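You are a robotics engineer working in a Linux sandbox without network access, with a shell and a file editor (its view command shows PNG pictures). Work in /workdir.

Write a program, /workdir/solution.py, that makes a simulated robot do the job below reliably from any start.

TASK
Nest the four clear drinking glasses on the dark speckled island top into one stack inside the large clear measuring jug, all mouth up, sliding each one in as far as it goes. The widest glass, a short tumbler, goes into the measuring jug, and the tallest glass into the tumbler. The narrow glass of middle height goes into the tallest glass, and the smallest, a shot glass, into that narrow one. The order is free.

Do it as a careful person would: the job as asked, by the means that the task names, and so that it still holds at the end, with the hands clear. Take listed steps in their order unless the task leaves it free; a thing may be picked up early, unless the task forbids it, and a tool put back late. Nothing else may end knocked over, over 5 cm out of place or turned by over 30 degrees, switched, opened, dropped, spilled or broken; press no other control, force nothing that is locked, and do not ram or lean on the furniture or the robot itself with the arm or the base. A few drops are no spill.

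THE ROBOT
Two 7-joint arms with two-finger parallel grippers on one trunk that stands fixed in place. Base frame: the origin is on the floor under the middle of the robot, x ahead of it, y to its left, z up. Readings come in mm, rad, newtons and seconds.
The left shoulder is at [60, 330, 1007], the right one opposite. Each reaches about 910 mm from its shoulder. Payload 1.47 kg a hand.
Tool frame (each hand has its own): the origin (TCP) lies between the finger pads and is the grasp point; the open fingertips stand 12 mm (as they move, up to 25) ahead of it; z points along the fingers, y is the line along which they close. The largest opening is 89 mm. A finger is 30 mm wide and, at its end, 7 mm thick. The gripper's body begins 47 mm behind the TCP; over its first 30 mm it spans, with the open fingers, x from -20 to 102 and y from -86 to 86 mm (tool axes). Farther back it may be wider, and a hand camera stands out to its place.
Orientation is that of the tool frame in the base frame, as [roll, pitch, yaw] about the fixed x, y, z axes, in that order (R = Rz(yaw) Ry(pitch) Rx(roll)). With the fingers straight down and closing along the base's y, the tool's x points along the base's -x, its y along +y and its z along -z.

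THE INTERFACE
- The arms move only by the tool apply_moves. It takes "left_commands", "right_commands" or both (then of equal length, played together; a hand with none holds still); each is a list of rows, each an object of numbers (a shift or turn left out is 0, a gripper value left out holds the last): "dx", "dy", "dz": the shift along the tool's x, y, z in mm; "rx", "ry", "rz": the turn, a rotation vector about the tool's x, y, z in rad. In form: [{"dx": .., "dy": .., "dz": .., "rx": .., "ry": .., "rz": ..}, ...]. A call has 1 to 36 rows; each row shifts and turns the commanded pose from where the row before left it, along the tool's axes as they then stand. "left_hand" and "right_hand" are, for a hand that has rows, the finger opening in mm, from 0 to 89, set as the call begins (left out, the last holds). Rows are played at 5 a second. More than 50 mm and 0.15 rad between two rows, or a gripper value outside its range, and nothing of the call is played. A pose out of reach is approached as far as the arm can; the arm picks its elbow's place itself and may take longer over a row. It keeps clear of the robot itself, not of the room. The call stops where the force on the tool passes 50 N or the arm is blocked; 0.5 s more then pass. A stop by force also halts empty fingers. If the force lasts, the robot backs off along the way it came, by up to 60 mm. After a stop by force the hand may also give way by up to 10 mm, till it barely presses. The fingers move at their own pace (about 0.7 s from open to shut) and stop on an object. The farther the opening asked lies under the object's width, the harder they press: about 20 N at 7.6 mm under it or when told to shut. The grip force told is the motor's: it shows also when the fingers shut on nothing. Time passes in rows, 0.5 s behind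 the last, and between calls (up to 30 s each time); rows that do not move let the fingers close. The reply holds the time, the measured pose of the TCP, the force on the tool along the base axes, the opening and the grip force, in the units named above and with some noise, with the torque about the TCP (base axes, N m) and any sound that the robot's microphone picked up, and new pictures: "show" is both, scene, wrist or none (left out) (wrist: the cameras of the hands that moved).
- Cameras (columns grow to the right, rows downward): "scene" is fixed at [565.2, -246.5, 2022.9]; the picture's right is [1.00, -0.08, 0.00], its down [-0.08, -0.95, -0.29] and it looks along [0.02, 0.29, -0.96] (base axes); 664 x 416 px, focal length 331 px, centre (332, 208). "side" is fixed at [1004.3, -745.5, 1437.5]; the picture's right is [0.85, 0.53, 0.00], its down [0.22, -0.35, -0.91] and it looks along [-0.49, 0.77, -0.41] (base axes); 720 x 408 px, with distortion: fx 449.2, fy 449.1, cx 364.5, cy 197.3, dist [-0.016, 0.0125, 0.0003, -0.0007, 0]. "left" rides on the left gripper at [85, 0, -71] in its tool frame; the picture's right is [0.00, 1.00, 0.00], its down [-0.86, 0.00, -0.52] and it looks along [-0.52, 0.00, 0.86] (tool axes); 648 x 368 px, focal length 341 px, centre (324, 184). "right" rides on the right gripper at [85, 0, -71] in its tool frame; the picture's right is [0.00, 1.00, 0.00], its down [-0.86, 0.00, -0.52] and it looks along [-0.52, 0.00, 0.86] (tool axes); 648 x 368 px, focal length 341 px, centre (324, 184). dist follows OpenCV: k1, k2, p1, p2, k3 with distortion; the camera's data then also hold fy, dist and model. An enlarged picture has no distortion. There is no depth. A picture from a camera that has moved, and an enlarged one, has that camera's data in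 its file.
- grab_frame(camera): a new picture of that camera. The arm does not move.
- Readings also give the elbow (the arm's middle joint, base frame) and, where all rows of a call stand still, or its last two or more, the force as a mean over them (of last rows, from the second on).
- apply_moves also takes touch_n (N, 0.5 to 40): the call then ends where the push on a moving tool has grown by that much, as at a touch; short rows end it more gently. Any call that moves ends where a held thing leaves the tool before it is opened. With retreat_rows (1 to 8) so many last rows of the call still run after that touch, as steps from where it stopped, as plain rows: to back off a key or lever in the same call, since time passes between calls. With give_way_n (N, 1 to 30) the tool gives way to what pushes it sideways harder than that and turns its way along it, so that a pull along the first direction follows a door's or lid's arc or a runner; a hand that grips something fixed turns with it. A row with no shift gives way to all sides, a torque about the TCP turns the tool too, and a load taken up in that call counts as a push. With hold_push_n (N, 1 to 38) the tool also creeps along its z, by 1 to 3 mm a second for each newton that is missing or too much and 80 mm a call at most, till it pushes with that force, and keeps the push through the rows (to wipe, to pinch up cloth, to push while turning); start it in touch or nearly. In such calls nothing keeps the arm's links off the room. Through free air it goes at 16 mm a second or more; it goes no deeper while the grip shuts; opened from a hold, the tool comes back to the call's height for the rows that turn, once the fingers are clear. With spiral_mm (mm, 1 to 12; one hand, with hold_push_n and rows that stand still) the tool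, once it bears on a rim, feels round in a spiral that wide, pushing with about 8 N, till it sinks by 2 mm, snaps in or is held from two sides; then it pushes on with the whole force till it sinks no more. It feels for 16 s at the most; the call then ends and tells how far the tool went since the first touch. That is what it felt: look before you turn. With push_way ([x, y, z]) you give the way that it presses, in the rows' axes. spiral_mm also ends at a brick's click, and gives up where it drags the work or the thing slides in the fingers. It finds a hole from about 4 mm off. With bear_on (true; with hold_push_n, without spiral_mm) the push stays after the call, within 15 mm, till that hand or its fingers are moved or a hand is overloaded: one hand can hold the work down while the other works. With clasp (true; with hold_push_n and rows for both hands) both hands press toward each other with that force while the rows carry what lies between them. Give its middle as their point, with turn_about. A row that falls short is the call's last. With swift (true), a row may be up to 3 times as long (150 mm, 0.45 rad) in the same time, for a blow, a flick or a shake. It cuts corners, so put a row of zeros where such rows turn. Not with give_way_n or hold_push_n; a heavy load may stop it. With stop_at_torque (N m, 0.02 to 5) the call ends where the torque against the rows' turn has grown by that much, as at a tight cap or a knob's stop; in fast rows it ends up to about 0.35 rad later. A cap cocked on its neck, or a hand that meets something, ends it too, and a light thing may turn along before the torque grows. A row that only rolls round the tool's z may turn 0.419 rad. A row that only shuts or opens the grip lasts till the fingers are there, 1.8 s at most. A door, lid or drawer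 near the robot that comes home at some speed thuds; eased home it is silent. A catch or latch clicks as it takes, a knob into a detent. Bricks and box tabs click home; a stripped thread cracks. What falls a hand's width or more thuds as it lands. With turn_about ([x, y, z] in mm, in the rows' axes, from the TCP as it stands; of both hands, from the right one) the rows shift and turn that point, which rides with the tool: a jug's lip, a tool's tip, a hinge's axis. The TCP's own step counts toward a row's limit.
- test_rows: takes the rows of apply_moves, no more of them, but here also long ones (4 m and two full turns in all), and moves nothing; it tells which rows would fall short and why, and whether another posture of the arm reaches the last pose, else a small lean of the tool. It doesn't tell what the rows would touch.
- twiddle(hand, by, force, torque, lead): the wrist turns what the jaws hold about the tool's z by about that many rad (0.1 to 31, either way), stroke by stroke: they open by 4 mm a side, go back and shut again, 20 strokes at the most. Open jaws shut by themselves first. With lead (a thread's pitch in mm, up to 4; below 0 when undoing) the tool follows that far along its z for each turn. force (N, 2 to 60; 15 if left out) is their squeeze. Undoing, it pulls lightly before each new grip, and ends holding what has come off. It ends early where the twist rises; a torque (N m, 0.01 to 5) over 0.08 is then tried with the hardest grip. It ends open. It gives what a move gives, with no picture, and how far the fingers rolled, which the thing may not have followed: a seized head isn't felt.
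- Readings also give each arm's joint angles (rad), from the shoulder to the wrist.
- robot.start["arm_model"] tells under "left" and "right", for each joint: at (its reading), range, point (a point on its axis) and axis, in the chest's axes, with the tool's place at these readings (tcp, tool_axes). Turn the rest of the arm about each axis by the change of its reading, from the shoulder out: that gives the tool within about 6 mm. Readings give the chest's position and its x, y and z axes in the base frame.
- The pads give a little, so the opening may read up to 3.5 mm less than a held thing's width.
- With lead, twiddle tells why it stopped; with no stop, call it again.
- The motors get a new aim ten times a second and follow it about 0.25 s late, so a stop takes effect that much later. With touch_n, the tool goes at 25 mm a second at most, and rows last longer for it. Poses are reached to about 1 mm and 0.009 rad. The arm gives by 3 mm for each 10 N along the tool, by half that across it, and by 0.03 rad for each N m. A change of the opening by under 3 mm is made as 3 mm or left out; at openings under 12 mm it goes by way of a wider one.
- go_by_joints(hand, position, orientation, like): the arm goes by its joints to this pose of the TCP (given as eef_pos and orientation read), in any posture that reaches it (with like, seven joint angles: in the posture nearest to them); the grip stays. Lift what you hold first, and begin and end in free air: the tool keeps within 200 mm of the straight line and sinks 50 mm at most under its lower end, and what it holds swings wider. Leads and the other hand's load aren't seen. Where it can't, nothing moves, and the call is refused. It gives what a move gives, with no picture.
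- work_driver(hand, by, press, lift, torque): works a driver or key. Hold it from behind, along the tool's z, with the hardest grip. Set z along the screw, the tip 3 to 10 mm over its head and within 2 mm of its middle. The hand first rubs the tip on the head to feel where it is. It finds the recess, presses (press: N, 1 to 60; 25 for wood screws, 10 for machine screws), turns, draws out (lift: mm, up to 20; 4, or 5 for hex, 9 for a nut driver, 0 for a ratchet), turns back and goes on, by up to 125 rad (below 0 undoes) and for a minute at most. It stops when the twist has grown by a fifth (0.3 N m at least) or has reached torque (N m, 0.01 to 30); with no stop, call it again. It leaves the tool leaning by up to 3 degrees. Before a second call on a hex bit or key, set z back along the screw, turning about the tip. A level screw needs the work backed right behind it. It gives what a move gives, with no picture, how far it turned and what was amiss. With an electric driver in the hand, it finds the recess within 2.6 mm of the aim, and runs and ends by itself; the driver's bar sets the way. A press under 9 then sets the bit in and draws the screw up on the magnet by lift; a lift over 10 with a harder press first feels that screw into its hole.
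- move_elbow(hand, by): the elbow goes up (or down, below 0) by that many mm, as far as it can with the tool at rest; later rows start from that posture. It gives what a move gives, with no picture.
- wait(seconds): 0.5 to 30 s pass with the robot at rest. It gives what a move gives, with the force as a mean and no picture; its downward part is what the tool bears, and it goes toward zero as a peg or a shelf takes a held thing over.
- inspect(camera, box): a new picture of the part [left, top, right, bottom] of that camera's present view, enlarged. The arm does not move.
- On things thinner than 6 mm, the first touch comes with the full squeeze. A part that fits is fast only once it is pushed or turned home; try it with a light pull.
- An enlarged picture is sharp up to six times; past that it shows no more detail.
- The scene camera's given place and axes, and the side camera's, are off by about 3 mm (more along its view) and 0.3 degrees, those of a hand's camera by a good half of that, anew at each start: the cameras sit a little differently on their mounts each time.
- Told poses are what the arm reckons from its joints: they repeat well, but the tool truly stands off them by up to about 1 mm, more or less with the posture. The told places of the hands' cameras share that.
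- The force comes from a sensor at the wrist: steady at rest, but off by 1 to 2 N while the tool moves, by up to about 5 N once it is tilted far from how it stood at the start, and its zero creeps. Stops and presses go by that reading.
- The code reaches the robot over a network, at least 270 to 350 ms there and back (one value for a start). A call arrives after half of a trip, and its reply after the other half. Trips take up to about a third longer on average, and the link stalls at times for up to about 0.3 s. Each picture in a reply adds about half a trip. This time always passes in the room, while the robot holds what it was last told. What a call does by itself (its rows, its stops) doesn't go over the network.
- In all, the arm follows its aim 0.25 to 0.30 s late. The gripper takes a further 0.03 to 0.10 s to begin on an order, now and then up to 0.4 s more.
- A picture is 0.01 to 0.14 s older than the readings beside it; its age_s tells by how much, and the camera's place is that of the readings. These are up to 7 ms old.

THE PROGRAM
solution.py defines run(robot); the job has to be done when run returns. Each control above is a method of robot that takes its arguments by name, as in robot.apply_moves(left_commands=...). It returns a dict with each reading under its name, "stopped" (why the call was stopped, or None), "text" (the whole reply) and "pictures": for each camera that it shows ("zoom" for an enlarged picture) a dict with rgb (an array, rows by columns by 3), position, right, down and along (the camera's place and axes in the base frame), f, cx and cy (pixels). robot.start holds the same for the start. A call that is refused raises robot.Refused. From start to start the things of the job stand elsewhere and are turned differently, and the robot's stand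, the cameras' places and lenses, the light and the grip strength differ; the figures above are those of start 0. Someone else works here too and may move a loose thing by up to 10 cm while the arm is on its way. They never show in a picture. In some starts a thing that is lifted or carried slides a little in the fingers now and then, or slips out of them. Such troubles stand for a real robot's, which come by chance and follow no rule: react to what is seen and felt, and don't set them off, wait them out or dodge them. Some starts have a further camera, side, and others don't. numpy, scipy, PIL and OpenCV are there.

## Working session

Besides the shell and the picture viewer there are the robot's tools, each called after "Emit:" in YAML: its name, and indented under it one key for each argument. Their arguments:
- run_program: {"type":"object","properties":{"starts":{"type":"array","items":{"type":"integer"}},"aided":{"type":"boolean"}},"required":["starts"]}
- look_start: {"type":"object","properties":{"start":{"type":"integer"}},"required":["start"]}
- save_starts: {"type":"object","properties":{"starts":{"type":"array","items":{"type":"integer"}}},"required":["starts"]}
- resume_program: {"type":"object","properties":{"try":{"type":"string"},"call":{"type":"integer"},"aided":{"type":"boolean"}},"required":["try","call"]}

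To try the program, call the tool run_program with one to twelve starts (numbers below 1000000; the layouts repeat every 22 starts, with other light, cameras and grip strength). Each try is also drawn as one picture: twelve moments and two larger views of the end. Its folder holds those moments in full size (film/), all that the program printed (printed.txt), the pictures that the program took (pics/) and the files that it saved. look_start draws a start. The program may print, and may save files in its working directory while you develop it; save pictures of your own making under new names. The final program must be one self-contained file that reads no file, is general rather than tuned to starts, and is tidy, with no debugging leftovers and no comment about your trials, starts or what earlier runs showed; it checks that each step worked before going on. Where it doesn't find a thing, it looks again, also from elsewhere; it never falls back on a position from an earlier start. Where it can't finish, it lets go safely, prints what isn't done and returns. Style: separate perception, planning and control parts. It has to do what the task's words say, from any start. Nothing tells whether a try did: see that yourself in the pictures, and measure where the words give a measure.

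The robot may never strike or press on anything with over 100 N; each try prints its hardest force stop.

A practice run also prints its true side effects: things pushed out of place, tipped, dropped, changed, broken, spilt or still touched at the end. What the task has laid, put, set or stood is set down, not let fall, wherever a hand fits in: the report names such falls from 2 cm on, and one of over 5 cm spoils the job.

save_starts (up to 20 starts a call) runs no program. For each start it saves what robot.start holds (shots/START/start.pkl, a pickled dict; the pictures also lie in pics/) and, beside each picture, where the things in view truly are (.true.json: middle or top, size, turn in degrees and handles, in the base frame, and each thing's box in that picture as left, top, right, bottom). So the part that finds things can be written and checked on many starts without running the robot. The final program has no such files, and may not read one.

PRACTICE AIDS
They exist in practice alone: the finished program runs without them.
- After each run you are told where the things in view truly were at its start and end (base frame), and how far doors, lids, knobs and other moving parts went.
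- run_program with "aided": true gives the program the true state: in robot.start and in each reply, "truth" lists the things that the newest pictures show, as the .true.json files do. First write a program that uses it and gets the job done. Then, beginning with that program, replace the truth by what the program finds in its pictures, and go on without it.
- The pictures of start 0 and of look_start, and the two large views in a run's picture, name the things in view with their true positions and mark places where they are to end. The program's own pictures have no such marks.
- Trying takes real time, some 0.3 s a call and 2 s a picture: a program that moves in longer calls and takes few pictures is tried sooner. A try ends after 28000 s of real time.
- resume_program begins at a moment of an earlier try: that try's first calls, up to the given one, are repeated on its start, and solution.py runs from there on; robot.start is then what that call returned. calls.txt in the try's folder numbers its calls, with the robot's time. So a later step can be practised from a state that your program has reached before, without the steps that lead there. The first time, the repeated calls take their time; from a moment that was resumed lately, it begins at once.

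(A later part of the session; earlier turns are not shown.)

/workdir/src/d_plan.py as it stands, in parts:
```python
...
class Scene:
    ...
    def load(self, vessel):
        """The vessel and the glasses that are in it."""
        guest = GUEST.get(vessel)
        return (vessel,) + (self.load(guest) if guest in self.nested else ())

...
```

```bash
cd /workdir && cat src/c_perc2.py
```

```text
SURE_SCORE = 0.62


class Spotter:
    """Collects evidence from many views on where the vessels stand."""

    def __init__(self, vessels):
        self.sightings = {vessel: [] for vessel in vessels}

    def add(self, view):
        grid = Grid.between(*view.extent(), 1.5)
        for vessel, sightings in self.sightings.items():
            for score, xy in peaks(standing_score(view, grid, vessel), grid, 4):
                sightings.append((score, xy, view.on_hand))

    def _guesses(self, vessel):
        """(support, place, sure) for each place, the best supported first."""
        left = sorted(self.sightings[vessel], key=lambda s: -s[0])
        guesses = []
        while left:
            middle = left[0][1]
            group = [s for s in left if length(s[1] - middle) < 20]
            left = [s for s in left if length(s[1] - middle) >= 20]
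            close = [s for s in group if s[2] and s[0] >= SURE_SCORE]
            second = group[1][0] if len(group) > 1 else 0.0
            place = np.mean([s[1] for s in close], axis=0) if close else middle
            guesses.append((group[0][0] + 0.3 * second, place, bool(close)))
        return sorted(guesses, key=lambda guess: -guess[0])[:5]

    def verdict(self, taken=()):
        """{vessel: (place, sure)}, with no two in one place or in a taken one."""
        def merit(choice):
            places = [guess[1] for guess in choice] + list(taken)
            clashes = sum(length(a - b) < 42
                          for a, b in itertools.combinations(places, 2))
            return sum(guess[0] ** 3 for guess in choice) - 10 * clashes

        best = max(itertools.product(*map(self._guesses, self.sightings)), key=merit)
        return {vessel: guess[1:] for vessel, guess in zip(self.sightings, best)}


def fit_rim(view, glass, guess):
    """The middle (x, y, z) of a glass's rim, fitted near the guess, or None.
    The distance from the camera follows from the rim's known size."""
    spokes = heading(np.arange(0.0, 360.0, 3.0))
    radii = glass.ring_radius + np.arange(-8.0, 8.01, 0.25)
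    design = np.c_[spokes, np.ones(len(spokes))]
    middle = guess - UP
    for _ in range(3):
        level = spokes[:, None] * radii[:, None]
        points = middle + np.concatenate([level, 0 * level[..., :1]], axis=-1)
        tint = cv2.GaussianBlur(view.sample(points, GLASS_TINT), (13, 1), 3.0)
        ridge = np.nan_to_num(2 * tint[:, 20:-20] - tint[:, 8:-32] - tint[:, 32:-8])
        found = radii[20:-20][ridge.argmax(axis=1)]
        visible = ridge.max(axis=1) > 10
        circle = np.array([0.0, 0.0, glass.ring_radius])
        for slack in (3.0, 2.0, 1.2, 0.8, 0.6, 0.6):
            weight = visible * np.exp(-0.25 * ((design @ circle - found) / slack) ** 2)
            circle = np.linalg.lstsq(design * weight[:, None], found * weight,
                                     rcond=None)[0]
        support = np.mean(visible & (np.abs(design @ circle - found) < 0.8))
        if support < 0.3 or abs(circle[2] - glass.ring_radius) > 4:
            return None
        sight = middle + np.r_[circle[:2], 0.0] - view.position
        middle = view.position + sight * glass.ring_radius / circle[2]
    return middle + UP if support > 0.5 else None


def find_rim(view, rims, glass, xy, half=30.0):
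    """Where the rim of one glass of a nest is; `rims` holds the heights of the
    rims of all the nest's glasses. Gives (x, y, z), or None."""
    grid = Grid.around(xy, half, 0.7)
    scores = {g: rim_score(view, grid, g, z) for g, z in rims.items()}
    others = [ndimage.maximum_filter(s, 7) for g, s in scores.items() if g is not glass]
    place = peaks(scores[glass] * (1 + sum(others)), grid, 1)[0][1]
    if grid.read(scores[glass], place) < 0.35:
        return None
    return fit_rim(view, glass, np.r_[place, rims[glass]])


def find_held_rim(view, glass, guess):
    """Like find_rim, for a glass in the hand, which may have slid down."""
    grid = Grid.around(guess[:2], 14.0, 0.7)
    tries = [(*peaks(rim_score(view, grid, glass, z), grid, 1)[0], z)
             for z in guess[2] + np.array([0.0, 5.0, -5.0, -10.0, -15.0])]
    score, place, z = max(tries, key=lambda t: t[0])
    return fit_rim(view, glass, np.r_[place, z]) if score > 0.35 else None


def find_jug(view, xy, half=30.0):
    """Where the empty jug stands, if that is near xy, or None."""
    grid = Grid.around(xy, half, 0.8)
    rim = rim_score(view, grid, JUG, TOP_Z + JUG.height)
    foot = ndimage.maximum_filter(foot_score(view, grid, JUG, TOP_Z), 3)
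    score, place = peaks(0.65 * rim + 0.35 * foot, grid, 1)[0]
    return place if score > 0.5 else None


def find_handle(views, xy):
    """The bearing of the jug's handle."""
    angles = np.arange(0.0, 360.0, 2.0)
    bars = xy + heading(angles)[:, None] * np.arange(70.0, 97.0, 2.0)[:, None]
    aside = 17.0 * heading(angles + 90)[:, None]
    height = np.full((*bars.shape[:2], 1), TOP_Z + HANDLE_HEIGHT - 4)
    votes = np.zeros(len(angles))
    for view in views:
        on, left, right = (view.sample(np.concatenate([bars + shift, height], axis=-1),
                                       JUG_HAZE) for shift in (0.0, aside, -aside))
        lead = np.nan_to_num(on - np.maximum(left, right))
        votes += np.clip(lead / 15.0, 0.0, 1.0).mean(axis=1) ** 2
    return float(angles[ndimage.gaussian_filter1d(votes, 2.0, mode="wrap").argmax()])


class Pattern:
    """The fine pattern that a view shows on the plane of the island top."""

    STEP = 2.0

    def __init__(self, view, grid):
        self.view = view
        warm = view.level_image(grid, TOP_Z, np.array([1.0, 0.3, -0.3], np.float32))
        seen = ~np.isnan(warm)
        tone = np.log(np.maximum(np.nan_to_num(warm), 0) + 25)
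        detail = cv2.GaussianBlur(tone, (0, 0), 0.9) - cv2.GaussianBlur(tone, (0, 0), 3)
        power = cv2.GaussianBlur(detail ** 2, (0, 0), 4)
        self.seen = ndimage.minimum_filter(seen, 7)
        self.detail = (detail / np.sqrt(power + 4e-4) * self.seen).astype(np.float32)
        self.bare = np.zeros(grid.shape, bool)

    def _alignment(self, other):
        """The small warp that lays the other's pattern on this one, or None."""
        half, slack = 12, 9
        both = ndimage.minimum_filter(self.seen & other.seen, 2 * half)
        here, there, far = [], [], half + slack
        for i, j in np.argwhere(both[far:-far:14, far:-far:14]) * 14 + far:
            match = cv2.matchTemplate(other.detail[i - far:i + far, j - far:j + far],
                                      self.detail[i - half:i + half, j - half:j + half],
                                      cv2.TM_CCOEFF_NORMED)
            _, best, _, (column, row) = cv2.minMaxLoc(match)
            if best > 0.7 and np.count_nonzero(match > 0.7 * best) < 14:
                here.append((j, i))
                there.append((j + column - slack, i + row - slack))
        if len(here) < 10:
            return None
        return cv2.estimateAffine2D(np.float32(here), np.float32(there),
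                                    ransacReprojThreshold=1.5)[0]

    def compare(self, other):
        """Marks as bare, in both views, where they show the same specks."""
        warp = self._alignment(other)
        if warp is None:
            return
        size = self.detail.shape[::-1]
        moved = cv2.warpAffine(other.detail, warp, size,
                               flags=cv2.INTER_LINEAR | cv2.WARP_INVERSE_MAP)
        both, own, others = (cv2.GaussianBlur(image, (0, 0), 2.6) for image in
                             (self.detail * moved, self.detail ** 2, moved ** 2))
        same = both > 0.82 * np.sqrt(own * others) + 0.03
        same = cv2.morphologyEx(same.astype(np.uint8), cv2.MORPH_OPEN, disc(5))
        self.bare |= same > 0
        other.bare |= cv2.warpAffine(same, warp, size, flags=cv2.INTER_NEAREST) > 0


def disc(radius):
    return cv2.getStructuringElement(cv2.MORPH_ELLIPSE, (2 * radius + 1,) * 2)


@dataclass
class Clutter:
    """What is known of the island top besides the five vessels."""
    grid: Grid
    distance: np.ndarray    # to the nearest other thing
    room: np.ndarray        # the same, counting the island's border too


def map_clutter(views, standing):
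    """Where two views agree on the specks, the top is bare and both lines of
    sight are free; what no such line crosses may be something's body.
    `standing` holds the places of the vessels, which are left out."""
    places = np.array(list(standing.values()))
    fine = Grid.between(places.min(axis=0) - 300, places.max(axis=0) + 300, Pattern.STEP)
    patterns = [Pattern(view, fine) for view in views]
    for one, other in itertools.combinations(patterns, 2):
        one.compare(other)

    grid = Grid.between(fine.origin, fine.place(fine.shape), 6.0)
    cells = grid.places()
    levels = np.arange(5.0, CLUTTER_HEIGHT - 10, 10.0)
    free = np.zeros((len(levels), *grid.shape), bool)
    for pattern in patterns:
        cast = pattern.view.cast
        sight = pattern.bare.astype(np.uint8)
        for vessel, xy in standing.items():
            outline = np.r_[cast(xy + SPOKES * (vessel.radius + 8), vessel.height),
                            xy + SPOKES * (vessel.foot_radius + 14)]
            outline = ((outline - fine.origin) / fine.step)[:, ::-1].astype(np.int32)
            cv2.fillConvexPoly(sight, cv2.convexHull(outline), 1)
        for k, level in enumerate(levels):
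            free[k] |= fine.read(sight, cast(cells, level)) > 0

    bare = fine.read(np.any([pattern.bare for pattern in patterns], axis=0), cells)
    island = np.zeros(grid.shape, np.uint8)
    if bare.any():
        cv2.fillConvexPoly(island, cv2.convexHull(cv2.findNonZero(np.uint8(bare))), 1)
    inland = ndimage.distance_transform_edt(island) * grid.step > BORDER_WIDTH
    blobs, _ = ndimage.label(inland & ~free.all(axis=0))
    things = (blobs > 0) & (np.bincount(blobs.ravel())[blobs] > 20)
    for vessel, xy in standing.items():
        things &= np.linalg.norm(cells - xy, axis=-1) > vessel.radius + 20
    things[0, 0] = True     # the distance transform needs at least one
    return Clutter(grid, ndimage.distance_transform_edt(~things) * grid.step,
                   ndimage.distance_transform_edt(inland & ~things) * grid.step)
```

```bash
cd /workdir && cat src/d_plan.py
```

```text
# ----------------------------------------------------------------------------
# Planning
# ----------------------------------------------------------------------------

WRIST_BACK, WRIST_ASIDE = 247.0, 76.0   # the wrist joint, from the TCP
ARM_REACH = 644.0                       # shoulder to wrist, all but stretched
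ARM_FOLD = 250.0                        # the same, folded up
LEANS = np.arange(10.0, 71.0, 3.0)
SKEWS = (0.0, 8.0, -8.0, 16.0, -16.0, 26.0, -26.0, 38.0, -38.0)
GRIP_DEPTH = {TUMBLER: 9.0, TALL: 18.0, NARROW: 9.0, SHOT: 14.0}
LEAN_COST = {TUMBLER: 2.5, TALL: 0.8, NARROW: 2.0, SHOT: 0.8}
LEAST_CLEARANCE = 5.0


@dataclass(frozen=True)
class Scene:
    """Where the vessels are, which glasses are nested, and what else there is."""
    places: dict
    handle: float
    clutter: Clutter
    nested: frozenset = frozenset()

    def foot_z(self, vessel):
        if vessel not in self.nested:
            return TOP_Z
        return self.foot_z(HOST[vessel]) + vessel.seat

    def rim(self, vessel):
        return np.r_[self.places[vessel], self.foot_z(vessel) + vessel.height]

    def seated_rim(self, glass):
        return replace(self, nested=self.nested | {glass}).rim(glass)[2]

    def load(self, vessel):
        """The vessel and the glasses that are in it."""
        guest = GUEST.get(vessel)
        return (vessel,) + (self.load(guest) if guest in self.nested else ())

    def outermost(self, vessel):
        return self.outermost(HOST[vessel]) if vessel in self.nested else vessel

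    def nest(self, vessel):
        return self.load(self.outermost(vessel))

    def rim_heights(self, vessel):
        return {g: self.rim(g)[2] for g in self.nest(vessel) if g is not JUG}

    def moved(self, vessel, xy, nested=False):
        """The scene with the vessel and its load at xy, in its host or not."""
        shift = xy - self.places[vessel]
        places = {v: self.places[v] + shift for v in self.load(vessel)}
        inside = self.nested | {vessel} if nested else self.nested - {vessel}
        return replace(self, places={**self.places, **places}, nested=inside)

    def _obstacles(self, xy, skip):
        """(level distance from the points xy, top) for each obstacle."""
        def post(middle, radius, top):
            return np.linalg.norm(xy - middle, axis=-1) - radius, top

        yield np.zeros(xy.shape[:-1]), TOP_Z
        yield self.clutter.grid.read(self.clutter.distance, xy), TOP_Z + CLUTTER_HEIGHT
        for vessel, place in self.places.items():
            if vessel not in skip:
                yield post(place, vessel.radius, self.rim(vessel)[2])
        if JUG not in skip:
            jug, way = self.places[JUG], heading(self.handle)
            yield post(jug - way * (SPOUT_REACH - 20), 20, TOP_Z + JUG.height)
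            for reach in (HANDLE_REACH - 12, HANDLE_REACH - 30):
                yield post(jug + way * reach, 14, TOP_Z + HANDLE_HEIGHT)

    def clearance(self, points, skip):
        """The least distance between the points and anything not skipped."""
        return min(np.hypot(np.maximum(aside, 0), np.maximum(points[..., 2] - top, 0)).min()
                   for aside, top in self._obstacles(points[..., :2], skip))

    def roof(self, xy, skip, margin):
        """The height of the tallest thing within the margin of each place."""
        return np.max([np.where(aside < margin, top, TOP_Z)
                       for aside, top in self._obstacles(xy, skip)], axis=0)

    def free_spots(self, glass, hands, count):
        """Bare spots for the glass, those best reached by the hands first."""
        cells = self.clutter.grid.places()
        usable = (self.clutter.room > 20) & (self.roof(cells, self.load(glass), 85) <= TOP_Z)
        cells = cells[usable]
        effort = np.max([np.abs(np.linalg.norm(cells - SHOULDER[hand][:2], axis=-1) - 560)
                         for hand in hands], axis=0)
        cells = cells[np.argsort(effort)]
        spots = []
        while len(cells) and len(spots) < count:
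            spots.append(cells[0])
            cells = cells[np.linalg.norm(cells - cells[0], axis=-1) > 110]
        return spots


def tool_axes(azimuth, lean):
    """The fingers point down, leaning toward the azimuth, the camera on that side."""
    return Rotation.from_euler("xyz", [180.0, -lean, azimuth], degrees=True).as_matrix()


def hand_shape(gap):
    """Points on the fingers, their links, the gripper, its camera and its plug,
    and the wrist, in the tool frame."""
    half, tip = gap / 2, fingertip(gap)
    blocks = (((-15, 15), (half + 7,), (tip, tip - 20, tip - 40)),
              ((-8, 8), (half + 14,), (tip - 10, tip - 25)),
              ((-14, 14), (half + 20,), (tip - 45,)),
              ((-7, 7), (half + 30, half + 42), (tip - 62, tip - 80)),
              ((-25, 25), (0, 25, 52), (-47, -70)),
              ((-36, 36), (0, 25, 48), (-100, -125, -150)),
              ((-57,), (0, 22), (-82, -105, -128)),
              ((68, 104), (17,), (-52, -90)))
    points = [(x, side * y, z) for block in blocks
              for x, y, z in itertools.product(*block) for side in (-1, 1)]
    for radius, z in ((43, -170), (43, -195), (85, -205), (110, -220), (122, -247)):
        points += [(*xy, z) for xy in radius * heading(np.arange(120.0, 241.0, 15.0))]
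    return np.array(points, float)


FOREARM = np.array([(back, aside, 0.25 * back - 48) for back in range(0, 301, 25)
                    for aside in (-70, -35, 0, 35, 70)], float)


class Grip:
    """How a hand takes a glass: across the rim, from outside, at some lean.
    A station (x, y, z, skew) says where the rim's middle is, and how far the
    hand is turned about it from pointing straight away from the shoulder."""

    def __init__(self, hand, glass, lean):
        self.hand, self.glass, self.lean = hand, glass, lean
        self.depth = GRIP_DEPTH[glass]
        self.open_gap = min(FULL_GAP, 2 * glass.radius + 22)
        slope = np.tan(np.radians(lean))
        ahead = min(self.depth / slope, 2 * FINGER_HALF_WIDTH * np.cos(np.radians(lean)))
        corner = np.array([min((self.depth * slope - ahead) / 2, 4.0), 0.0, -self.depth])
        axes = tool_axes(0.0, lean)
        self.tcp = corner - axes @ [-FINGER_HALF_WIDTH, 0.0, fingertip(2 * glass.radius)]
        self.along = axes[:, 2]
        self.wrist = self.tcp - axes @ [WRIST_ASIDE, 0.0, WRIST_BACK]
        self.shape = self.tcp + hand_shape(self.open_gap) @ axes.T

    def azimuth(self, stations):
        away = stations[..., :2] - SHOULDER[self.hand][:2]
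        return np.degrees(np.arctan2(away[..., 1], away[..., 0])) + stations[..., 3]

    def pose(self, station):
        azimuth = self.azimuth(station)
        return station[:3] + turned(self.tcp, azimuth), tool_axes(azimuth, self.lean)

    def shifted(self, station, ahead=0.0, up=0.0):
        return station + np.r_[ahead * heading(self.azimuth(station)), up, 0.0]

    def hover(self, station):
        """The station from which the open hand looks at a rim."""
        return self.shifted(station, -30 * np.sin(np.radians(self.lean)), 30 + self.depth)

    def stretch(self, stations):
        """How far the wrist has to be from the shoulder."""
        azimuth = self.azimuth(stations)
        flange = (stations[..., :3] + turned(self.tcp - WRIST_BACK * self.along, azimuth)
                  - SHOULDER[self.hand])
        along = np.sum(flange * turned(self.along, azimuth), axis=-1)
        across = np.sqrt(np.maximum(np.sum(flange ** 2, axis=-1) - along ** 2, 0))
        return np.hypot(along, across - WRIST_ASIDE)

    def body(self, stations, loaded=False):
        """Points on the hand, the forearm and the held glass, for each station."""
        shape = self.shape
        if loaded:
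            foot = np.c_[SPOKES[::3] * self.glass.radius, [-self.glass.height] * 12]
            shape = np.r_[shape, foot]
        azimuth, rims = self.azimuth(stations)[:, None], stations[:, None, :3]
        wrist = rims + turned(self.wrist, azimuth)
        home = SHOULDER[self.hand] - wrist
        back = np.degrees(np.arctan2(home[..., 1], home[..., 0]))
        return np.concatenate([rims + turned(shape, azimuth),
                               wrist + turned(FOREARM, back)], axis=1)


def turned(vectors, angle):
    """The vectors, turned about the vertical."""
    cos, sin = np.cos(np.radians(angle)), np.sin(np.radians(angle))
    x, y, z = np.moveaxis(vectors, -1, 0)
    return np.stack([x * cos - y * sin, x * sin + y * cos, z + 0 * cos], axis=-1)


def plan_way(scene, grip, start, end, loaded):
    """Stations from start to end: up, across above everything, and down. Where
    the arm can't reach that high, the way runs lower, if need be round things."""
    skip = scene.load(grip.glass) if loaded else ()
    tallest = max(scene.rim(v)[2] for v in scene.places if v not in skip)
    cruise = tallest + (grip.glass.height + 16 if loaded else grip.depth + 35)
    heights = np.arange(cruise, TOP_Z, -3.0)
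    bends = [[]] + [[base + np.r_[reach * way, 0, 0]] for reach in (70, 140)
                    for base in (start, end) for way in SPOKES[::3]]
    for bend in bends:
        corners = [start, *bend, end]
        way = np.concatenate([np.linspace(a, b, int(length((b - a)[:2]) / 12) + 2)
                              for a, b in zip(corners, corners[1:])])
        columns = np.repeat(way[:, None], len(heights), axis=1)
        columns[..., 2] = heights
        reached = grip.stretch(columns) <= ARM_REACH + 2
        if not reached.any(axis=1).all():
            continue
        way[:, 2] = heights[reached.argmax(axis=1)]
        points = grip.body(way, loaded)
        if (points[..., 2] - scene.roof(points[..., :2], skip, 10)).min() > 6:
            return [start, *way, end]
    return None


def off_centre(grip):
    """How far beyond the jug's middle the tumbler goes, so that a leaning hand
    gets deep enough into the jug's mouth."""
    return float(np.clip(0.6 * (grip.lean - 33), 0.0, 11.0))


def pick_stations(scene, grip, skew):
    """Where the hand looks at the glass, grips it, and has lifted it."""
    grasp = np.r_[scene.rim(grip.glass), skew]
    return np.array([grip.hover(grasp), grasp, grip.shifted(grasp, -3.0, 15.0)])


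def put_stations(scene, grip, spot, skew):
    """Where the loaded hand looks at the goal, then its way in, to the end.
    The goal is a spot on the top or, with none, the glass's host."""
    glass, host = grip.glass, HOST[grip.glass]
    if spot is not None:
        end = np.r_[spot, TOP_Z + glass.height, skew]
        return np.array([grip.shifted(end, up=25.0), end])
    end = np.r_[scene.places[host], scene.seated_rim(glass), skew]
    over = scene.rim(host)[2] + glass.height + 8 - end[2]
    highest = max(scene.rim(v)[2] for v in scene.nest(host)) + glass.height + 10 - end[2]
    if host is JUG:
        entry = [(-15.0, over), (-15.0, over - 25), (off_centre(grip), 42.0),
                 (off_centre(grip), 0.0)]
    elif host is TUMBLER:
        entry = [(-18.0, highest), (0.0, over), (0.0, 0.0)]
    else:
        entry = [(0.0, highest), (0.0, 0.0)]
    return np.array([grip.shifted(end, *step) for step in [(-55.0, highest + 6), *entry]])


def best_stations(scene, grip, stations_at, skip):
    """(cost, stations) for the skew that best suits reach and clearance."""
    best = (np.inf, None)
    for skew in SKEWS:
        cost = 0.05 * abs(skew)
        if cost >= best[0]:
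            break
        stations = stations_at(skew)
        stretch = grip.stretch(stations)
        if stretch.max() > ARM_REACH or stretch.min() < ARM_FOLD:
            continue
        clearance = scene.clearance(grip.body(stations), skip)
        cost += 0.12 * max(stretch.max() - 622, 0) + 0.03 * max(28 - clearance, 0) ** 2
        if clearance >= LEAST_CLEARANCE and cost < best[0]:
            best = (cost, stations)
    return best


def plan_pick(scene, grip):
    return best_stations(scene, grip, lambda skew: pick_stations(scene, grip, skew),
                         scene.load(grip.glass))


def plan_put(scene, grip, spot):
    skip = scene.load(grip.glass) + (scene.nest(HOST[grip.glass]) if spot is None else ())
    return best_stations(scene, grip, lambda skew: put_stations(scene, grip, spot, skew),
                         skip)


@dataclass(order=True)
class Move:
    """One glass, with what is in it, goes into its host or to a spot on the top."""
    cost: float
    grip: Grip = field(compare=False)
    spot: np.ndarray = field(compare=False)
    pick: np.ndarray = field(compare=False)


def approach_start(grip, station):
    """A station in free air, from which the hand comes to the given one."""
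    away = station[:2] - SHOULDER[grip.hand][:2]
    nearest = 400 + 250 * np.sin(np.radians(grip.lean))
    back = np.clip(length(away) - nearest, 0.0, 150.0)
    return np.r_[station[:2] - away / length(away) * back, TOP_Z + 240, station[3]]


def plan_move(scene, glass, spot):
    """The best way to bring the glass to the spot or into its host, or None."""
    options = []
    for hand, lean in itertools.product(SHOULDER, LEANS):
        cost = 10 + LEAN_COST[glass] * (lean / 30) ** 2
        if sum(move.cost < cost for move, _ in options) >= 4:
            continue
        grip = Grip(hand, glass, lean)
        put_cost, put = plan_put(scene, grip, spot)
        pick_cost, pick = plan_pick(scene, grip) if put is not None else (0, None)
        if pick is not None:
            options.append((Move(cost + pick_cost + put_cost, grip, spot, pick), put))
    for move, put in sorted(options, key=lambda option: option[0]):
        grip, (hover, _, lifted) = move.grip, move.pick
        if (plan_way(scene, grip, approach_start(grip, hover), hover, False)
                and plan_way(scene, grip, lifted, put[0], True)):
            return move
    return None


def plan_job(scene):
    """The cheapest moves that finish the job or, failing that, get farthest.
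    Where one hand can't reach both a glass and its host, one of the two is
    first stood where both hands reach it."""
    order = itertools.count()
    queue = [(0.0, next(order), scene, [])]
    visited, farthest = set(), (len(scene.nested), [])
    while queue and len(visited) < 150:
        _, _, state, moves = heapq.heappop(queue)
        key = (state.nested, tuple(np.rint([state.places[v] for v in VESSELS]).ravel()))
        if key in visited:
            continue
        visited.add(key)
        if len(state.nested) > farthest[0]:
            farthest = (len(state.nested), moves)
        if len(state.nested) == len(GLASSES):
            break
        stood = [move.grip.glass for move in moves if move.spot is not None]
        for glass in GLASSES:
            if glass in state.nested:
                continue
            spots = [] if glass is TALL and TUMBLER not in state.nested else [None]
            if glass not in stood and len(stood) < 3:
                spots += state.free_spots(glass, SHOULDER, 1)
            for move in filter(None, (plan_move(state, glass, spot) for spot in spots)):
                goal = state.places[HOST[glass]] if move.spot is None else move.spot
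                after = state.moved(glass, goal, move.spot is None)
                estimate = (sum(m.cost for m in moves) + move.cost
                            + 13 * (len(GLASSES) - len(after.nested)))
                heapq.heappush(queue, (estimate, next(order), after, moves + [move]))
    return farthest[1]


def vantage(hand, xy, lean=43.0):
    """A pose high above everything from which the hand's camera sees a place."""
    away = xy - SHOULDER[hand][:2]
    axes = tool_axes(bearing(away), lean)
    wrist = tool_axes(0.0, lean) @ [-WRIST_ASIDE, 0.0, -WRIST_BACK]
    z = TOP_Z + 360
    farthest = np.sqrt(600 ** 2 - (z + wrist[2] - SHOULDER[hand][2]) ** 2) - wrist[0]
    reach = np.clip(length(away) - max(60.0, 5.0 * lean - 95), 110 - wrist[0], farthest)
    return np.r_[SHOULDER[hand][:2] + reach * heading(bearing(away)), z], axes


def rest_pose(hand):
    azimuth = 20.0 if hand == "left" else -20.0
    return np.r_[SHOULDER[hand][:2] + 340 * heading(azimuth), TOP_Z + 360], tool_axes(azimuth, 20.0)


def nearer_hand(xy):
    return min(SHOULDER, key=lambda hand: length(xy - SHOULDER[hand][:2]))
```

```bash
cd /workdir && cat dev/base.py dev/t3.py dev/e7.py dev/data.py
```

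```text
import numpy as np, cv2, pickle, json
from scipy.spatial.transform import Rotation as Rot
np.set_printoptions(precision=2,suppress=True,linewidth=200)
def toolR(az,pitch,roll=0.0):
    """pitch 0: down, camera towards az; pitch>0: fingers lean towards az"""
    a=np.radians(az);p=np.radians(pitch)
    u=np.array([np.cos(a),np.sin(a),0]);up=np.array([0,0,1.])
    z=u*np.sin(p)-up*np.cos(p); x=u*np.cos(p)+up*np.sin(p)
    return np.c_[x,np.cross(z,x),z]@Rot.from_rotvec([0,0,np.radians(roll)]).as_matrix()
class B:
    def __init__(s,robot):
        s.r=robot;s.s=robot.start;s.n=0;s.truth={}
        s.upd(robot.start)
    def upd(s,rep):
        if 'left_eef_pos' in rep: s.s=rep
        t=rep.get('truth')
        if t:
            if isinstance(t,dict): t=t.get('things',[])
            for k in t:
                if 'centre' in k: s.truth[k['name']]=k
                else: s.truth[k['name']+' top']=k
        return rep
    def pose(s,h):
        return np.array(s.s[h+'_eef_pos'],float),Rot.from_euler('xyz',s.s[h+'_orientation']).as_matrix()
    def rows(s,h,p,R,step=40,rs=0.13):
        p0,R0=s.pose(h)
        if R is None:R=R0
        rv=Rot.from_matrix(R0.T@R).as_rotvec()
        n=int(max(1,np.ceil(np.linalg.norm(p-p0)/step),np.ceil(np.linalg.norm(rv)/rs)))
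        out=[]
        for i in range(n):
            Ri=R0@Rot.from_rotvec(rv*i/n).as_matrix()
            d=Ri.T@(np.array(p)-p0)/n
            out.append(dict(zip(('dx','dy','dz','rx','ry','rz'),map(float,[*d,*(rv/n)]))))
        return out
    def move(s,h,p,R=None,step=40,gap=None,**k):
        rows=s.rows(h,np.array(p,float),R,step)
        for i in range(0,len(rows),36):
            a={h+'_commands':rows[i:i+36]}
            if gap is not None:a[h+'_hand']=gap
            rep=s.upd(s.r.apply_moves(**a,**k))
            if rep['stopped']:
                print('   STOP',rep['stopped'][:70]);break
        s.say(h,'move->%s'%np.round(p,1))
        return rep
    def say(s,h,t=''):
        r=s.s;print(t,h,'t',r['clock'],r[h+'_eef_pos'],r[h+'_orientation'],'F',r[h+'_force'],'M',r[h+'_moment'],'gap',r[h+'_finger_gap'],r[h+'_grip_force'])
    def grip(s,h,g,n=4):
        rep=s.upd(s.r.apply_moves(**{h+'_commands':[{}]*n,h+'_hand':g}))
        s.say(h,'grip %s %s'%(g,rep['stopped']));return rep
    def pic(s,cam,name,box=None):
        rep=s.upd(s.r.grab_frame(camera=cam) if box is None else s.r.inspect(camera=cam,box=box))
        p=list(rep['pictures'].values())[0]
        pickle.dump(dict(pic=p,state={k:v for k,v in s.s.items() if k not in('pictures',)},truth=dict(s.truth)),open(name+'.pkl','wb'))
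        return p
    def tr(s):
        s.upd(s.r.grab_frame(camera='scene'))
        for k,v in s.truth.items():print('      T',k,{a:b for a,b in v.items() if a not in('name','box')})
def tip(g):
    y=35.465-(88.9-g)/2
    return 12+np.sqrt(55**2-y*y)-42.04
def eul(R): return [float(a) for a in Rot.from_matrix(R).as_euler('xyz')]
from t2 import *
exec(open('../src/d_plan.py').read())
import os
def scene_of(run):
    f='/tmp/sc_'+run.split('/')[-1]
    if not os.path.exists(f):
        V,tr=views(run);st={v:tpos(tr,v) for v in VESSELS};cl=map_clutter(V,st)
        pickle.dump(([st[v] for v in VESSELS],tr['measuring jug top']['yaw'],(cl.grid.origin,cl.grid.shape,cl.grid.step),cl.distance,cl.room),open(f,'wb'))
    p,h,g,d,r=pickle.load(open(f,'rb'))
    return Scene(dict(zip(VESSELS,p)),h,Clutter(Grid(*g),d,r))
def show(sc,mv):
    out=''
    for m in mv:
        g=m.grip;put=plan_put(sc,g,m.spot)[1]
        out+=' | %s %s%s L%d sk%d,%d c%d $%.0f'%(g.hand[0],g.glass.name[:4],'' if m.spot is None else str(m.spot.astype(int)),g.lean,m.pick[0][3],put[0][3],sc.clearance(g.body(m.pick),sc.load(g.glass)),m.cost)
        sc=sc.moved(g.glass,put[-1][:2],m.spot is None)
    return out
if __name__=='__main__':
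  for run in sorted(glob.glob('../runs/009_*')):
    sc=scene_of(run);t0=time.time();mv=plan_job(sc)
    print(run[-7:],'%.1fs'%(time.time()-t0),show(sc,mv))
SH={'left':np.array([60,330.]),'right':np.array([60,-330.])}
def run(robot):
    import os
    st=int(os.getcwd().split('start')[-1])
    b=B(robot)
    say=b.say;b.say=lambda *a:None
    H,W=robot.start['pictures']['scene']['rgb'].shape[:2]
    for i in range(2):
        for j in range(2): b.pic('scene','tile%d%d'%(i,j),[j*W//2,i*H//2,(j+1)*W//2,(i+1)*H//2])
    def ready(h):
        az=20 if h=='left' else -20
        p=SH[h]+340*np.array([np.cos(np.radians(az)),np.sin(np.radians(az))])
        r=b.upd(robot.go_by_joints(hand=h,position=[*p,1260],orientation=eul(toolR(az,20)),like=[-.35,-.5,0,1.7,0,1.5,0]))
        return r
    for h in SH: print(ready(h)[h+'_joint angles'])
    P={k:np.array(v['centre'][:2]) for k,v in b.truth.items() if k in('tumbler','tall glass','cider glass','tot glass')}
    P['jug']=np.array(b.truth['measuring jug top']['top'][:2])
    for h in SH:
        o='left' if h=='right' else 'right'
        L=[(k,p) for k,p in P.items() if np.linalg.norm(p-SH[h])<=np.linalg.norm(p-SH[o]) or k=='jug']
        L.sort(key=lambda kp:np.arctan2(*(kp[1]-SH[h])[::-1])*(1 if h=='right' else -1))
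        for k,p in L:
            d=p-SH[h];r=np.linalg.norm(d);az=np.degrees(np.arctan2(d[1],d[0]))
            q=SH[h]+d/r*np.clip(r-120,330,640)
            b.move(h,[*q,1260],toolR(az,43),step=48)
            b.pic(h,'view_%s_%s'%(h,k[:3]))
        ready(h)
    if st!=11:return
    h='left'
    def T(n,cam='scene'):
        b.upd(robot.grab_frame(camera=cam));t=b.truth[n];print('   T',n,t['centre'],t['tilt'],t['foot_top_z'],'jug',b.truth['measuring jug top']['top']);return np.array(t['centre'][:2]),t['foot_top_z'][1]
    def pose(p,top,pitch,depth=8,gap=69):
        d=p-SH[h];az=np.degrees(np.arctan2(d[1],d[0]));R=toolR(az,pitch);u=np.r_[d/np.linalg.norm(d),0]
        t=np.tan(np.radians(pitch));mid=(min(depth/t,30*np.cos(np.radians(pitch)))-depth*t)/2
        c=np.r_[p,top-depth]-u*mid
        return c-R@[-15,0,tip(gap)],R,u
    for pitch in (20,35,45,55):
        p,top=T('tumbler')
        for i in range(3):
            g,R,u=pose(p,top,pitch);b.move(h,g+[0,0,45],R,gap=89);b.pic(h,'hover%d'%pitch);p2=np.array(b.truth['tumbler']['centre'][:2])
            if np.linalg.norm(p2-p)<2:break
            p=p2
        b.move(h,g,R,step=10);b.grip(h,0);b.move(h,g+[0,0,160],R,step=20)
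        for off in (0,12):
            b.pic(h,'x');j=np.array(b.truth['measuring jug top']['top'][:2]);g2,R2,u=pose(j,1004,pitch);g2=g2+u*off
            if off==0:
                b.move(h,g2-u*60+[0,0,155],R2,step=20);b.pic(h,'overjug%d'%pitch);j=np.array(b.truth['measuring jug top']['top'][:2]);g2,R2,u=pose(j,1004,pitch);b.move(h,g2-u*20+[0,0,150],R2,step=20)
            b.move(h,g2+[0,0,45],R2,step=15);b.move(h,g2-[0,0,3],R2,step=3,touch_n=3);print('pitch',pitch,'off',off,'short',b.pose(h)[0]-g2);T('tumbler',h)
            b.move(h,g2+[0,0,45],R2,step=15)
        b.move(h,g2-u*25+[0,0,150],R2,step=20);b.move(h,g+[0,0,160],R,step=20);b.move(h,g+[0,0,10],R,step=20);b.move(h,g-[0,0,2],R,step=4,touch_n=4);b.grip(h,89);b.move(h,g+[0,0,60],R)
import pickle,glob,numpy as np,cv2
def load(run):
    T=[[pickle.load(open(f'{run}/tile{i}{j}.pkl','rb')) for j in range(2)] for i in range(2)]
    sc=dict(T[0][0]['pic']);sc['rgb']=np.vstack([np.hstack([t['pic']['rgb'] for t in r]) for r in T])
    vs=[pickle.load(open(f,'rb')) for f in sorted(glob.glob(f'{run}/view_*.pkl'))]
    return sc,[v['pic'] for v in vs],vs[0]['truth'],T
```

```bash
cd /workdir && cat dev/t2.py dev/t1.py; cat summ.py; python summ.py 2>/dev/null | head -60
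```

```text
from t1 import *
exec(open('../src/c_perc2.py').read())
import data
def views(run):
    sc,_,tr,_=data.load(run)
    return [View(sc)]+[mk(f)[0] for f in sorted(glob.glob(run+'/view_*.pkl'))],tr
def draw(cl,V,st):
    rgb=np.nan_to_num(np.stack([V[0].level_image(cl.grid,900,np.eye(3,dtype='f4')[i]) for i in (2,1,0)],-1))
    col=cv2.applyColorMap((cl.height*2).astype('u1'),cv2.COLORMAP_JET)
    im=np.where((cl.height>0)[...,None],col*.6+rgb*.4,rgb).astype('u1');im[cl.room>45,1]+=60
    im=cv2.resize(im,None,fx=2,fy=2,interpolation=0)
    for v,p in st.items():cv2.circle(im,tuple(((p-cl.grid.origin)/3)[::-1].astype(int).tolist()),int(v.radius/3),(255,255,255),1)
    o=np.zeros((360,500,3),'u1');im=im[::-1,::-1][:360,:500];o[:im.shape[0],:im.shape[1]]=im
    return o
if __name__=='__main__':
  ims=[]
  for run in sorted(glob.glob('../runs/009_*')):
    t0=time.time();V,tr=views(run);sp=Spotter(VESSELS)
    for v in V:sp.add(v)
    res=sp.verdict();t1=time.time()
    st={v:r[0] for v,r in res.items()}
    cl=map_clutter(V,st)
    print(run[-8:],[(round(length(r[0]-tpos(tr,v)),1),r[1]) for v,r in res.items()],'handle err',(find_handle(V,st[JUG])-tr['measuring jug top']['yaw']+180)%360-180,'%.1f %.1f'%(t1-t0,time.time()-t1))
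    ims.append(draw(cl,V,st))
  cv2.imwrite('../v/a.png',np.vstack([np.hstack(ims[i:i+3]) for i in (0,3,6,9)]))
import sys,time
exec(open('../src/a_head.py').read()+open('../src/b_perc.py').read())
import pickle,glob
NM={JUG:'measuring jug top',TUMBLER:'tumbler',TALL:'tall glass',NARROW:'cider glass',SHOT:'tot glass'}
def tpos(tr,v):
    t=tr[NM[v]];return np.array(t.get('centre',t.get('top'))[:2])
def mk(f):
    d=pickle.load(open(f,'rb'));tool=None
    if 'tile' not in f:
        h='right' if 'right' in f else 'left';s=d['state']
        tool=(np.array(s[h+'_eef_pos']),Rotation.from_euler('xyz',s[h+'_orientation']).as_matrix(),s[h+'_finger_gap'])
    return View(d['pic'],tool),d['truth']
if __name__=='__main__':
  for run in sorted(glob.glob('../runs/009_*')):
    t0=time.time();line=run[-8:]
    for pat in('tile*','view*'):
      V=[mk(f) for f in sorted(glob.glob(run+'/'+pat+'.pkl'))];tr=V[0][1]
      for v in VESSELS:
        c=[]
        for w,_ in V:
            g=Grid.between(*w.extent(),1.5);c+=peaks(standing_score(w,g,v),g,3)
        good=[s for s,p in c if length(p-tpos(tr,v))<18];bad=[(s,p) for s,p in c if length(p-tpos(tr,v))>=18]
        og=[s for s,p in bad if min(length(p-tpos(tr,u)) for u in VESSELS)<30];ot=[s for s,p in bad if s not in og]
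        line+=' | %2.0f %2.0f %2.0f'%(100*max(good+[0]),100*max(og+[0]),100*max(ot+[0]))
      line+=' ||'
    print(line,'%.1fs'%(time.time()-t0))
import json,glob,pickle,numpy as np
for s in range(40):
    th={}
    for f in glob.glob(f'shots/{s}/pics/*.true.json'):
        for t in json.load(open(f))['things']:
            if 'centre' in t: th[t['name']]=(t['centre'],t['size'],t['tilt'])
            elif t['name']=='measuring jug': th['jug']=(t['top'],t['size'],t['yaw'])
    d=pickle.load(open(f'shots/{s}/start.pkl','rb'))
    print(s,'chest',d['chest position'],'scene',d['pictures']['scene']['position'],d['pictures']['scene']['f'],d['pictures']['scene']['rgb'].shape,'wf',d['pictures']['left']['f'],d['pictures']['left']['rgb'].shape,list(d['pictures']), d['left_eef_pos'], d['right_eef_pos'])
    for k in sorted(th): print('    ',k,th[k])
0 chest [0.1, 0.2, 1007.1] scene [ 565.2 -246.5 2022.9] 330.6 (416, 664, 3) wf 341.1 (368, 648, 3) ['scene', 'right', 'left', 'side'] [345.7, 183.2, 1235.2] [366.4, -138.1, 1235.4]
     cider glass ([565.0, 404.0, 955.0], [54.0, 51.0, 110.0], 0)
     jug ([895.0, 61.0, 904.0], [72.0, 72.0], 33.0)
     tall glass ([626.0, -320.0, 970.0], [62.0, 59.0, 140.0], 0)
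     tot glass ([911.0, -86.0, 938.0], [48.0, 46.0, 75.0], 0)
     tumbler ([513.0, 159.0, 950.0], [70.0, 67.0, 100.0], 0)
1 chest [0.2, 0.1, 1007.0] scene [ 873.9   53.3 1995.7] 457.6 (416, 664, 3) wf 341.1 (368, 648, 3) ['scene', 'right', 'left', 'side'] [340.9, 194.1, 1235.4] [372.2, -121.5, 1235.9]
     cider glass ([579.0, 393.0, 955.0], [54.0, 51.0, 110.0], 0)
     jug ([799.0, 55.0, 904.0], [72.0, 72.0], 172.0)
     tall glass ([726.0, -231.0, 970.0], [62.0, 59.0, 140.0], 0)
     tot glass ([863.0, -167.0, 938.0], [48.0, 46.0, 75.0], 0)
     tumbler ([580.0, -28.0, 950.0], [70.0, 67.0, 100.0], 0)
2 chest [0.1, -0.1, 1007.1] scene [ 772.   102.  2059.7] 485.9 (416, 664, 3) wf 341.1 (368, 648, 3) ['scene', 'right', 'left', 'side'] [353.9, 166.8, 1235.8] [310.3, -81.2, 1262.0]
     cider glass ([636.0, 531.0, 955.0], [54.0, 51.0, 110.0], 0)
     jug ([782.0, 43.0, 904.0], [72.0, 72.0], -20.0)
     tall glass ([738.0, -254.0, 970.0], [62.0, 59.0, 140.0], 0)
     tot glass ([773.0, -109.0, 938.0], [48.0, 46.0, 75.0], 0)
     tumbler ([578.0, 78.0, 950.0], [70.0, 67.0, 100.0], 0)
3 chest [-0.0, 0.1, 1006.9] scene [ 213.9  201.  2034. ] 531.0 (416, 664, 3) wf 341.1 (368, 648, 3) ['scene', 'right', 'left', 'side'] [315.6, 231.9, 1235.2] [309.8, -80.3, 1269.4]
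     cider glass ([542.0, 486.0, 955.0], [54.0, 51.0, 110.0], 0)
     jug ([612.0, 0.0, 904.0], [72.0, 72.0], 0.0)
     measuring jug ([627.0, 0.0, 972.0], [173.0, 120.0, 145.0], 0)
     tall glass ([537.0, -252.0, 970.0], [62.0, 59.0, 140.0], 0)
     tot glass ([727.0, -110.0, 938.0], [48.0, 46.0, 75.0], 0)
     tumbler ([516.0, 269.0, 950.0], [70.0, 67.0, 100.0], 0)
4 chest [-0.1, -0.0, 1007.1] scene [ 645.9  151.7 2112.2] 344.5 (416, 664, 3) wf 341.1 (368, 648, 3) ['scene', 'right', 'left', 'side'] [350.7, 175.3, 1236.1] [368.9, -131.4, 1235.7]
     cider glass ([503.0, 483.0, 955.0], [54.0, 51.0, 110.0], 0)
     jug ([862.0, -37.0, 904.0], [72.0, 72.0], 137.0)
     tall glass ([513.0, -231.0, 970.0], [62.0, 59.0, 140.0], 0)
     tot glass ([736.0, -173.0, 938.0], [48.0, 46.0, 75.0], 0)
     tumbler ([528.0, 75.0, 950.0], [70.0, 67.0, 100.0], 0)
5 chest [0.1, 0.0, 1007.0] scene [ 640.4   80.4 2026.1] 391.7 (416, 664, 3) wf 341.1 (368, 648, 3) ['scene', 'right', 'left', 'side'] [376.6, 107.1, 1236.0] [364.0, -144.4, 1236.5]
     cider glass ([647.0, 311.0, 955.0], [54.0, 51.0, 110.0], 0)
     jug ([789.0, -196.0, 904.0], [72.0, 72.0], 95.0)
     tall glass ([727.0, -327.0, 970.0], [62.0, 59.0, 140.0], 0)
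     tot glass ([896.0, -100.0, 938.0], [48.0, 46.0, 75.0], 0)
     tumbler ([620.0, 53.0, 950.0], [70.0, 67.0, 100.0], 0)
6 chest [-0.1, -0.1, 1006.9] scene [ 672.5  242.6 1986.8] 509.4 (416, 664, 3) wf 341.1 (368, 648, 3) ['scene', 'right', 'left', 'side'] [308.1, 241.6, 1278.5] [387.9, -53.8, 1269.6]
     cider glass ([536.0, 326.0, 955.0], [54.0, 51.0, 110.0], 0)
     jug ([745.0, 109.0, 904.0], [72.0, 72.0], -10.0)
     tall glass ([556.0, -4.0, 970.0], [62.0, 59.0, 140.0], 0)
     tot glass ([893.0, -15.0, 938.0], [48.0, 46.0, 75.0], 0)
     tumbler ([550.0, 117.0, 950.0], [70.0, 67.0, 100.0], 0)
7 chest [-0.2, -0.0, 1007.0] scene [ 500.4  210.2 2077.2] 571.5 (416, 664, 3) wf 341.1 (368, 648, 3) ['scene', 'right', 'left', 'side'] [318.7, 227.4, 1270.3] [318.6, -31.0, 1236.3]
     cider glass ([690.0, 478.0, 955.0], [54.0, 51.0, 110.0], 0)
     jug ([753.0, 3.0, 904.0], [72.0, 72.0], -43.0)
     tall glass ([512.0, -42.0, 970.0], [62.0, 59.0, 140.0], 0)
     tot glass ([947.0, -196.0, 938.0], [48.0, 46.0, 75.0], 0)
     tumbler ([526.0, 297.0, 950.0], [70.0, 67.0, 100.0], 0)
8 chest [-0.0, 0.1, 1007.0] scene [ 551.2  358.5 2017.7] 340.4 (416, 664, 3) wf 341.1 (368, 648, 3) ['scene', 'right', 'left', 'side'] [303.3, 248.3, 1276.0] [314.8, -61.0, 1236.2]
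     cider glass ([598.0, 545.0, 955.0], [54.0, 51.0, 110.0], 0)
     jug ([848.0, -14.0, 904.0], [72.0, 72.0], -117.0)
     tall glass ([542.0, -40.0, 970.0], [62.0, 59.0, 140.0], 0)
     tot glass ([747.0, -184.0, 938.0], [48.0, 46.0, 75.0], 0)
     tumbler ([685.0, 92.0, 950.0], [70.0, 67.0, 100.0], 0)
9 chest [-0.1, -0.1, 1006.9] scene [ 367.6 -123.7 2079.8] 440.8 (416, 664, 3) wf 341.1 (368, 648, 3) ['scene', 'right', 'left', 'side'] [362.9, 146.8, 1235.7] [278.2, -157.7, 1303.8]
     cider glass ([538.0, 368.0, 955.0], [54.0, 51.0, 110.0], 0)
     jug ([735.0, -171.0, 904.0], [72.0, 72.0], 0.0)
     tall glass ([553.0, -386.0, 970.0], [62.0, 59.0, 140.0], 0)
     tot glass ([920.0, -196.0, 938.0], [48.0, 46.0, 75.0], 0)
```

```bash
cd /workdir && cat > dev/lay.py <<'E'
import json,glob,numpy as np
for s in range(22):
    th={}
    for ss in (s,s+22):
      for f in glob.glob(f'/workdir/shots/{ss}/pics/*.true.json'):
        for t in json.load(open(f))['things']:
            if 'centre' in t: th.setdefault(t['name'],t['centre'][:2])
            elif t['name']=='measuring jug': th.setdefault('jug',t['top'][:2]+[t['yaw']])
    o='%2d'%s
    for k in ('jug','tumbler','tall glass','cider glass','tot glass'):
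        p=th.get(k,[0,0]);o+=' %s %-16s L%3d R%3d|'%(k[:3],','.join('%d'%a for a in p),np.hypot(p[0]-60,p[1]-330),np.hypot(p[0]-60,p[1]+330))
    print(o)
E
python dev/lay.py; cd dev; python t3.py
```

```text
 0 jug 895,61,33        L877 R922| tum 513,159          L484 R666| tal 626,-320         L861 R566| cid 565,404          L510 R890| tot 911,-86          L947 R885|
 1 jug 799,55,172       L788 R833| tum 580,-28          L631 R601| tal 726,-231         L870 R673| cid 579,393          L522 R889| tot 863,-167         L944 R819|
 2 jug 782,43,-20       L776 R812| tum 578,78           L576 R659| tal 738,-254         L894 R682| cid 636,531          L610 R1035| tot 773,-109         L837 R746|
 3 jug 612,0,0          L643 R643| tum 516,269          L460 R752| tal 537,-252         L752 R483| cid 542,486          L506 R947| tot 727,-110         L799 R702|
 4 jug 862,-37,137      L881 R853| tum 528,75           L532 R618| tal 513,-231         L721 R463| cid 503,483          L468 R925| tot 736,-173         L842 R693|
 5 jug 789,-196,95      L898 R741| tum 620,53           L624 R678| tal 727,-327         L936 R667| cid 647,311          L587 R869| tot 896,-100         L940 R867|
 6 jug 745,109,-10      L719 R813| tum 550,117          L534 R663| tal 556,-4           L597 R593| cid 536,326          L476 R810| tot 893,-15          L901 R890|
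 7 jug 753,3,-43        L766 R768| tum 526,297          L467 R781| tal 512,-42          L585 R535| cid 690,478          L647 R1024| tot 947,-196         L1031 R897|
 8 jug 848,-14,-117     L859 R848| tum 685,92           L668 R754| tal 542,-40          L607 R562| cid 598,545          L579 R1027| tot 747,-184         L858 R702|
 9 jug 735,-171,0       L840 R693| tum 607,164          L571 R737| tal 553,-386         L869 R496| cid 538,368          L479 R845| tot 920,-196         L1008 R870|
10 jug 676,0,0          L698 R698| tum 567,211          L520 R741| tal 779,-146         L862 R742| cid 660,403          L604 R947| tot 893,-60          L919 R875|
11 jug 610,0,0          L641 R641| tum 539,135          L517 R667| tal 610,-353         L876 R550| cid 528,285          L470 R772| tot 811,-63          L847 R797|
12 jug 770,61,178       L759 R810| tum 535,-10          L584 R572| tal 524,-332         L808 R464| cid 586,487          L548 R971| tot 855,-145         L926 R816|
13 jug 789,67,0         L774 R830| tum 592,190          L550 R743| tal 605,12           L630 R643| cid 559,333          L499 R829| tot 886,-142         L951 R847|
14 jug 550,-491,117     L956 R515| tum 578,-292         L809 R519| tal 221,-675         L1017 R380| cid 791,-123         L859 R759| tot 438,-613         L1015 R472|
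15 jug 843,-62,86       L875 R827| tum 638,112          L617 R727| tal 713,-167         L820 R673| cid 604,383          L546 R896| tot 800,-230         L928 R746|
16 jug 719,38,63        L720 R754| tum 520,180          L483 R686| tal 547,-301         L797 R487| cid 634,223          L583 R797| tot 739,-119         L814 R711|
17 jug 813,-89,-60      L861 R790| tum 625,102          L609 R711| tal 539,4            L579 R583| cid 540,503          L510 R961| tot 670,-200         L808 R623|
18 jug 772,65,-55       L759 R814| tum 602,302          L542 R832| tal 514,-309         L783 R454| cid 510,566          L508 R1002| tot 845,-125         L907 R811|
19 jug 723,-45,15       L761 R721| tum 513,-7           L564 R556| tal 548,-329         L820 R488| cid 606,459          L561 R959| tot 905,-129         L961 R868|
20 jug 713,-131,26      L799 R682| tum 520,93           L517 R624| tal 562,-38          L622 R580| cid 603,220          L554 R772| tot 885,-187         L973 R837|
21 jug 745,-67,-1       L791 R733| tum 523,-63          L607 R534| tal 644,-204         L791 R597| cid 523,389          L466 R855| tot 902,-153         L970 R860|
_start0 6.5s  | r narr L58 sk0,0 c43 $20 | r shot L61 sk0,0 c36 $14 | l tumb L61 sk26,0 c94 $24 | l tall L70 sk0,0 c108 $15
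_start1 0.9s  | l tumb L43 sk0,0 c92 $15 | r tall L58 sk0,0 c80 $13 | l narr L49 sk0,0 c61 $15 | r shot L58 sk0,0 c38 $13
start11 1.2s  | l tumb L16 sk0,0 c52 $11 | r tall L19 sk0,0 c108 $10 | l narr L22 sk0,0 c84 $11 | r shot L31 sk0,0 c31 $11
start14 5.1s  | r tumb L10 sk0,0 c38 $10 | r tall L10 sk0,0 c87 $10 | r narr L34 sk-38,0 c6 $29 | r shot L10 sk0,0 c30 $10
_start2 1.7s  | l tumb L40 sk0,0 c68 $14 | r tall L52 sk0,0 c46 $12 | l narr L43 sk-26,0 c14 $22 | r shot L52 sk0,0 c44 $12
_start3 1.5s  | l tumb L16 sk0,0 c66 $11 | r tall L19 sk0,0 c128 $10 | l narr L22 sk0,0 c48 $11 | r shot L16 sk-8,0 c22 $12
_start4 1.1s  | l shot L43 sk0,0 c58 $12 | l narr L34 sk0,0 c105 $13 | r tumb L55 sk0,0 c94 $20 | r tall L61 sk26,0 c99 $15
_start5 14.8s  | r tumb L34 sk0,0 c96 $13 | r tall L37 sk0,0 c34 $11 | r narr L55 sk0,0 c45 $17
_start6 0.9s  | l narr L10 sk0,0 c106 $10 | l tumb L28 sk0,0 c36 $12 | l tall L34 sk0,0 c109 $11 | r shot L67 sk0,0 c31 $14
_start7 11.2s  | l narr L10 sk-16,0 c24 $12 | l tumb L37 sk0,0 c96 $14 | l tall L43 sk0,0 c124 $12
_start8 1.2s  | l narr L13 sk-16,0 c30 $11 | r shot L13 sk0,0 c53 $10 | r tumb L52 sk0,8 c23 $21 | r tall L61 sk0,0 c125 $14
_start9 10.7s  | r tumb L25 sk0,0 c38 $12 | r tall L28 sk0,0 c127 $11 | r narr L46 sk0,0 c104 $15
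```

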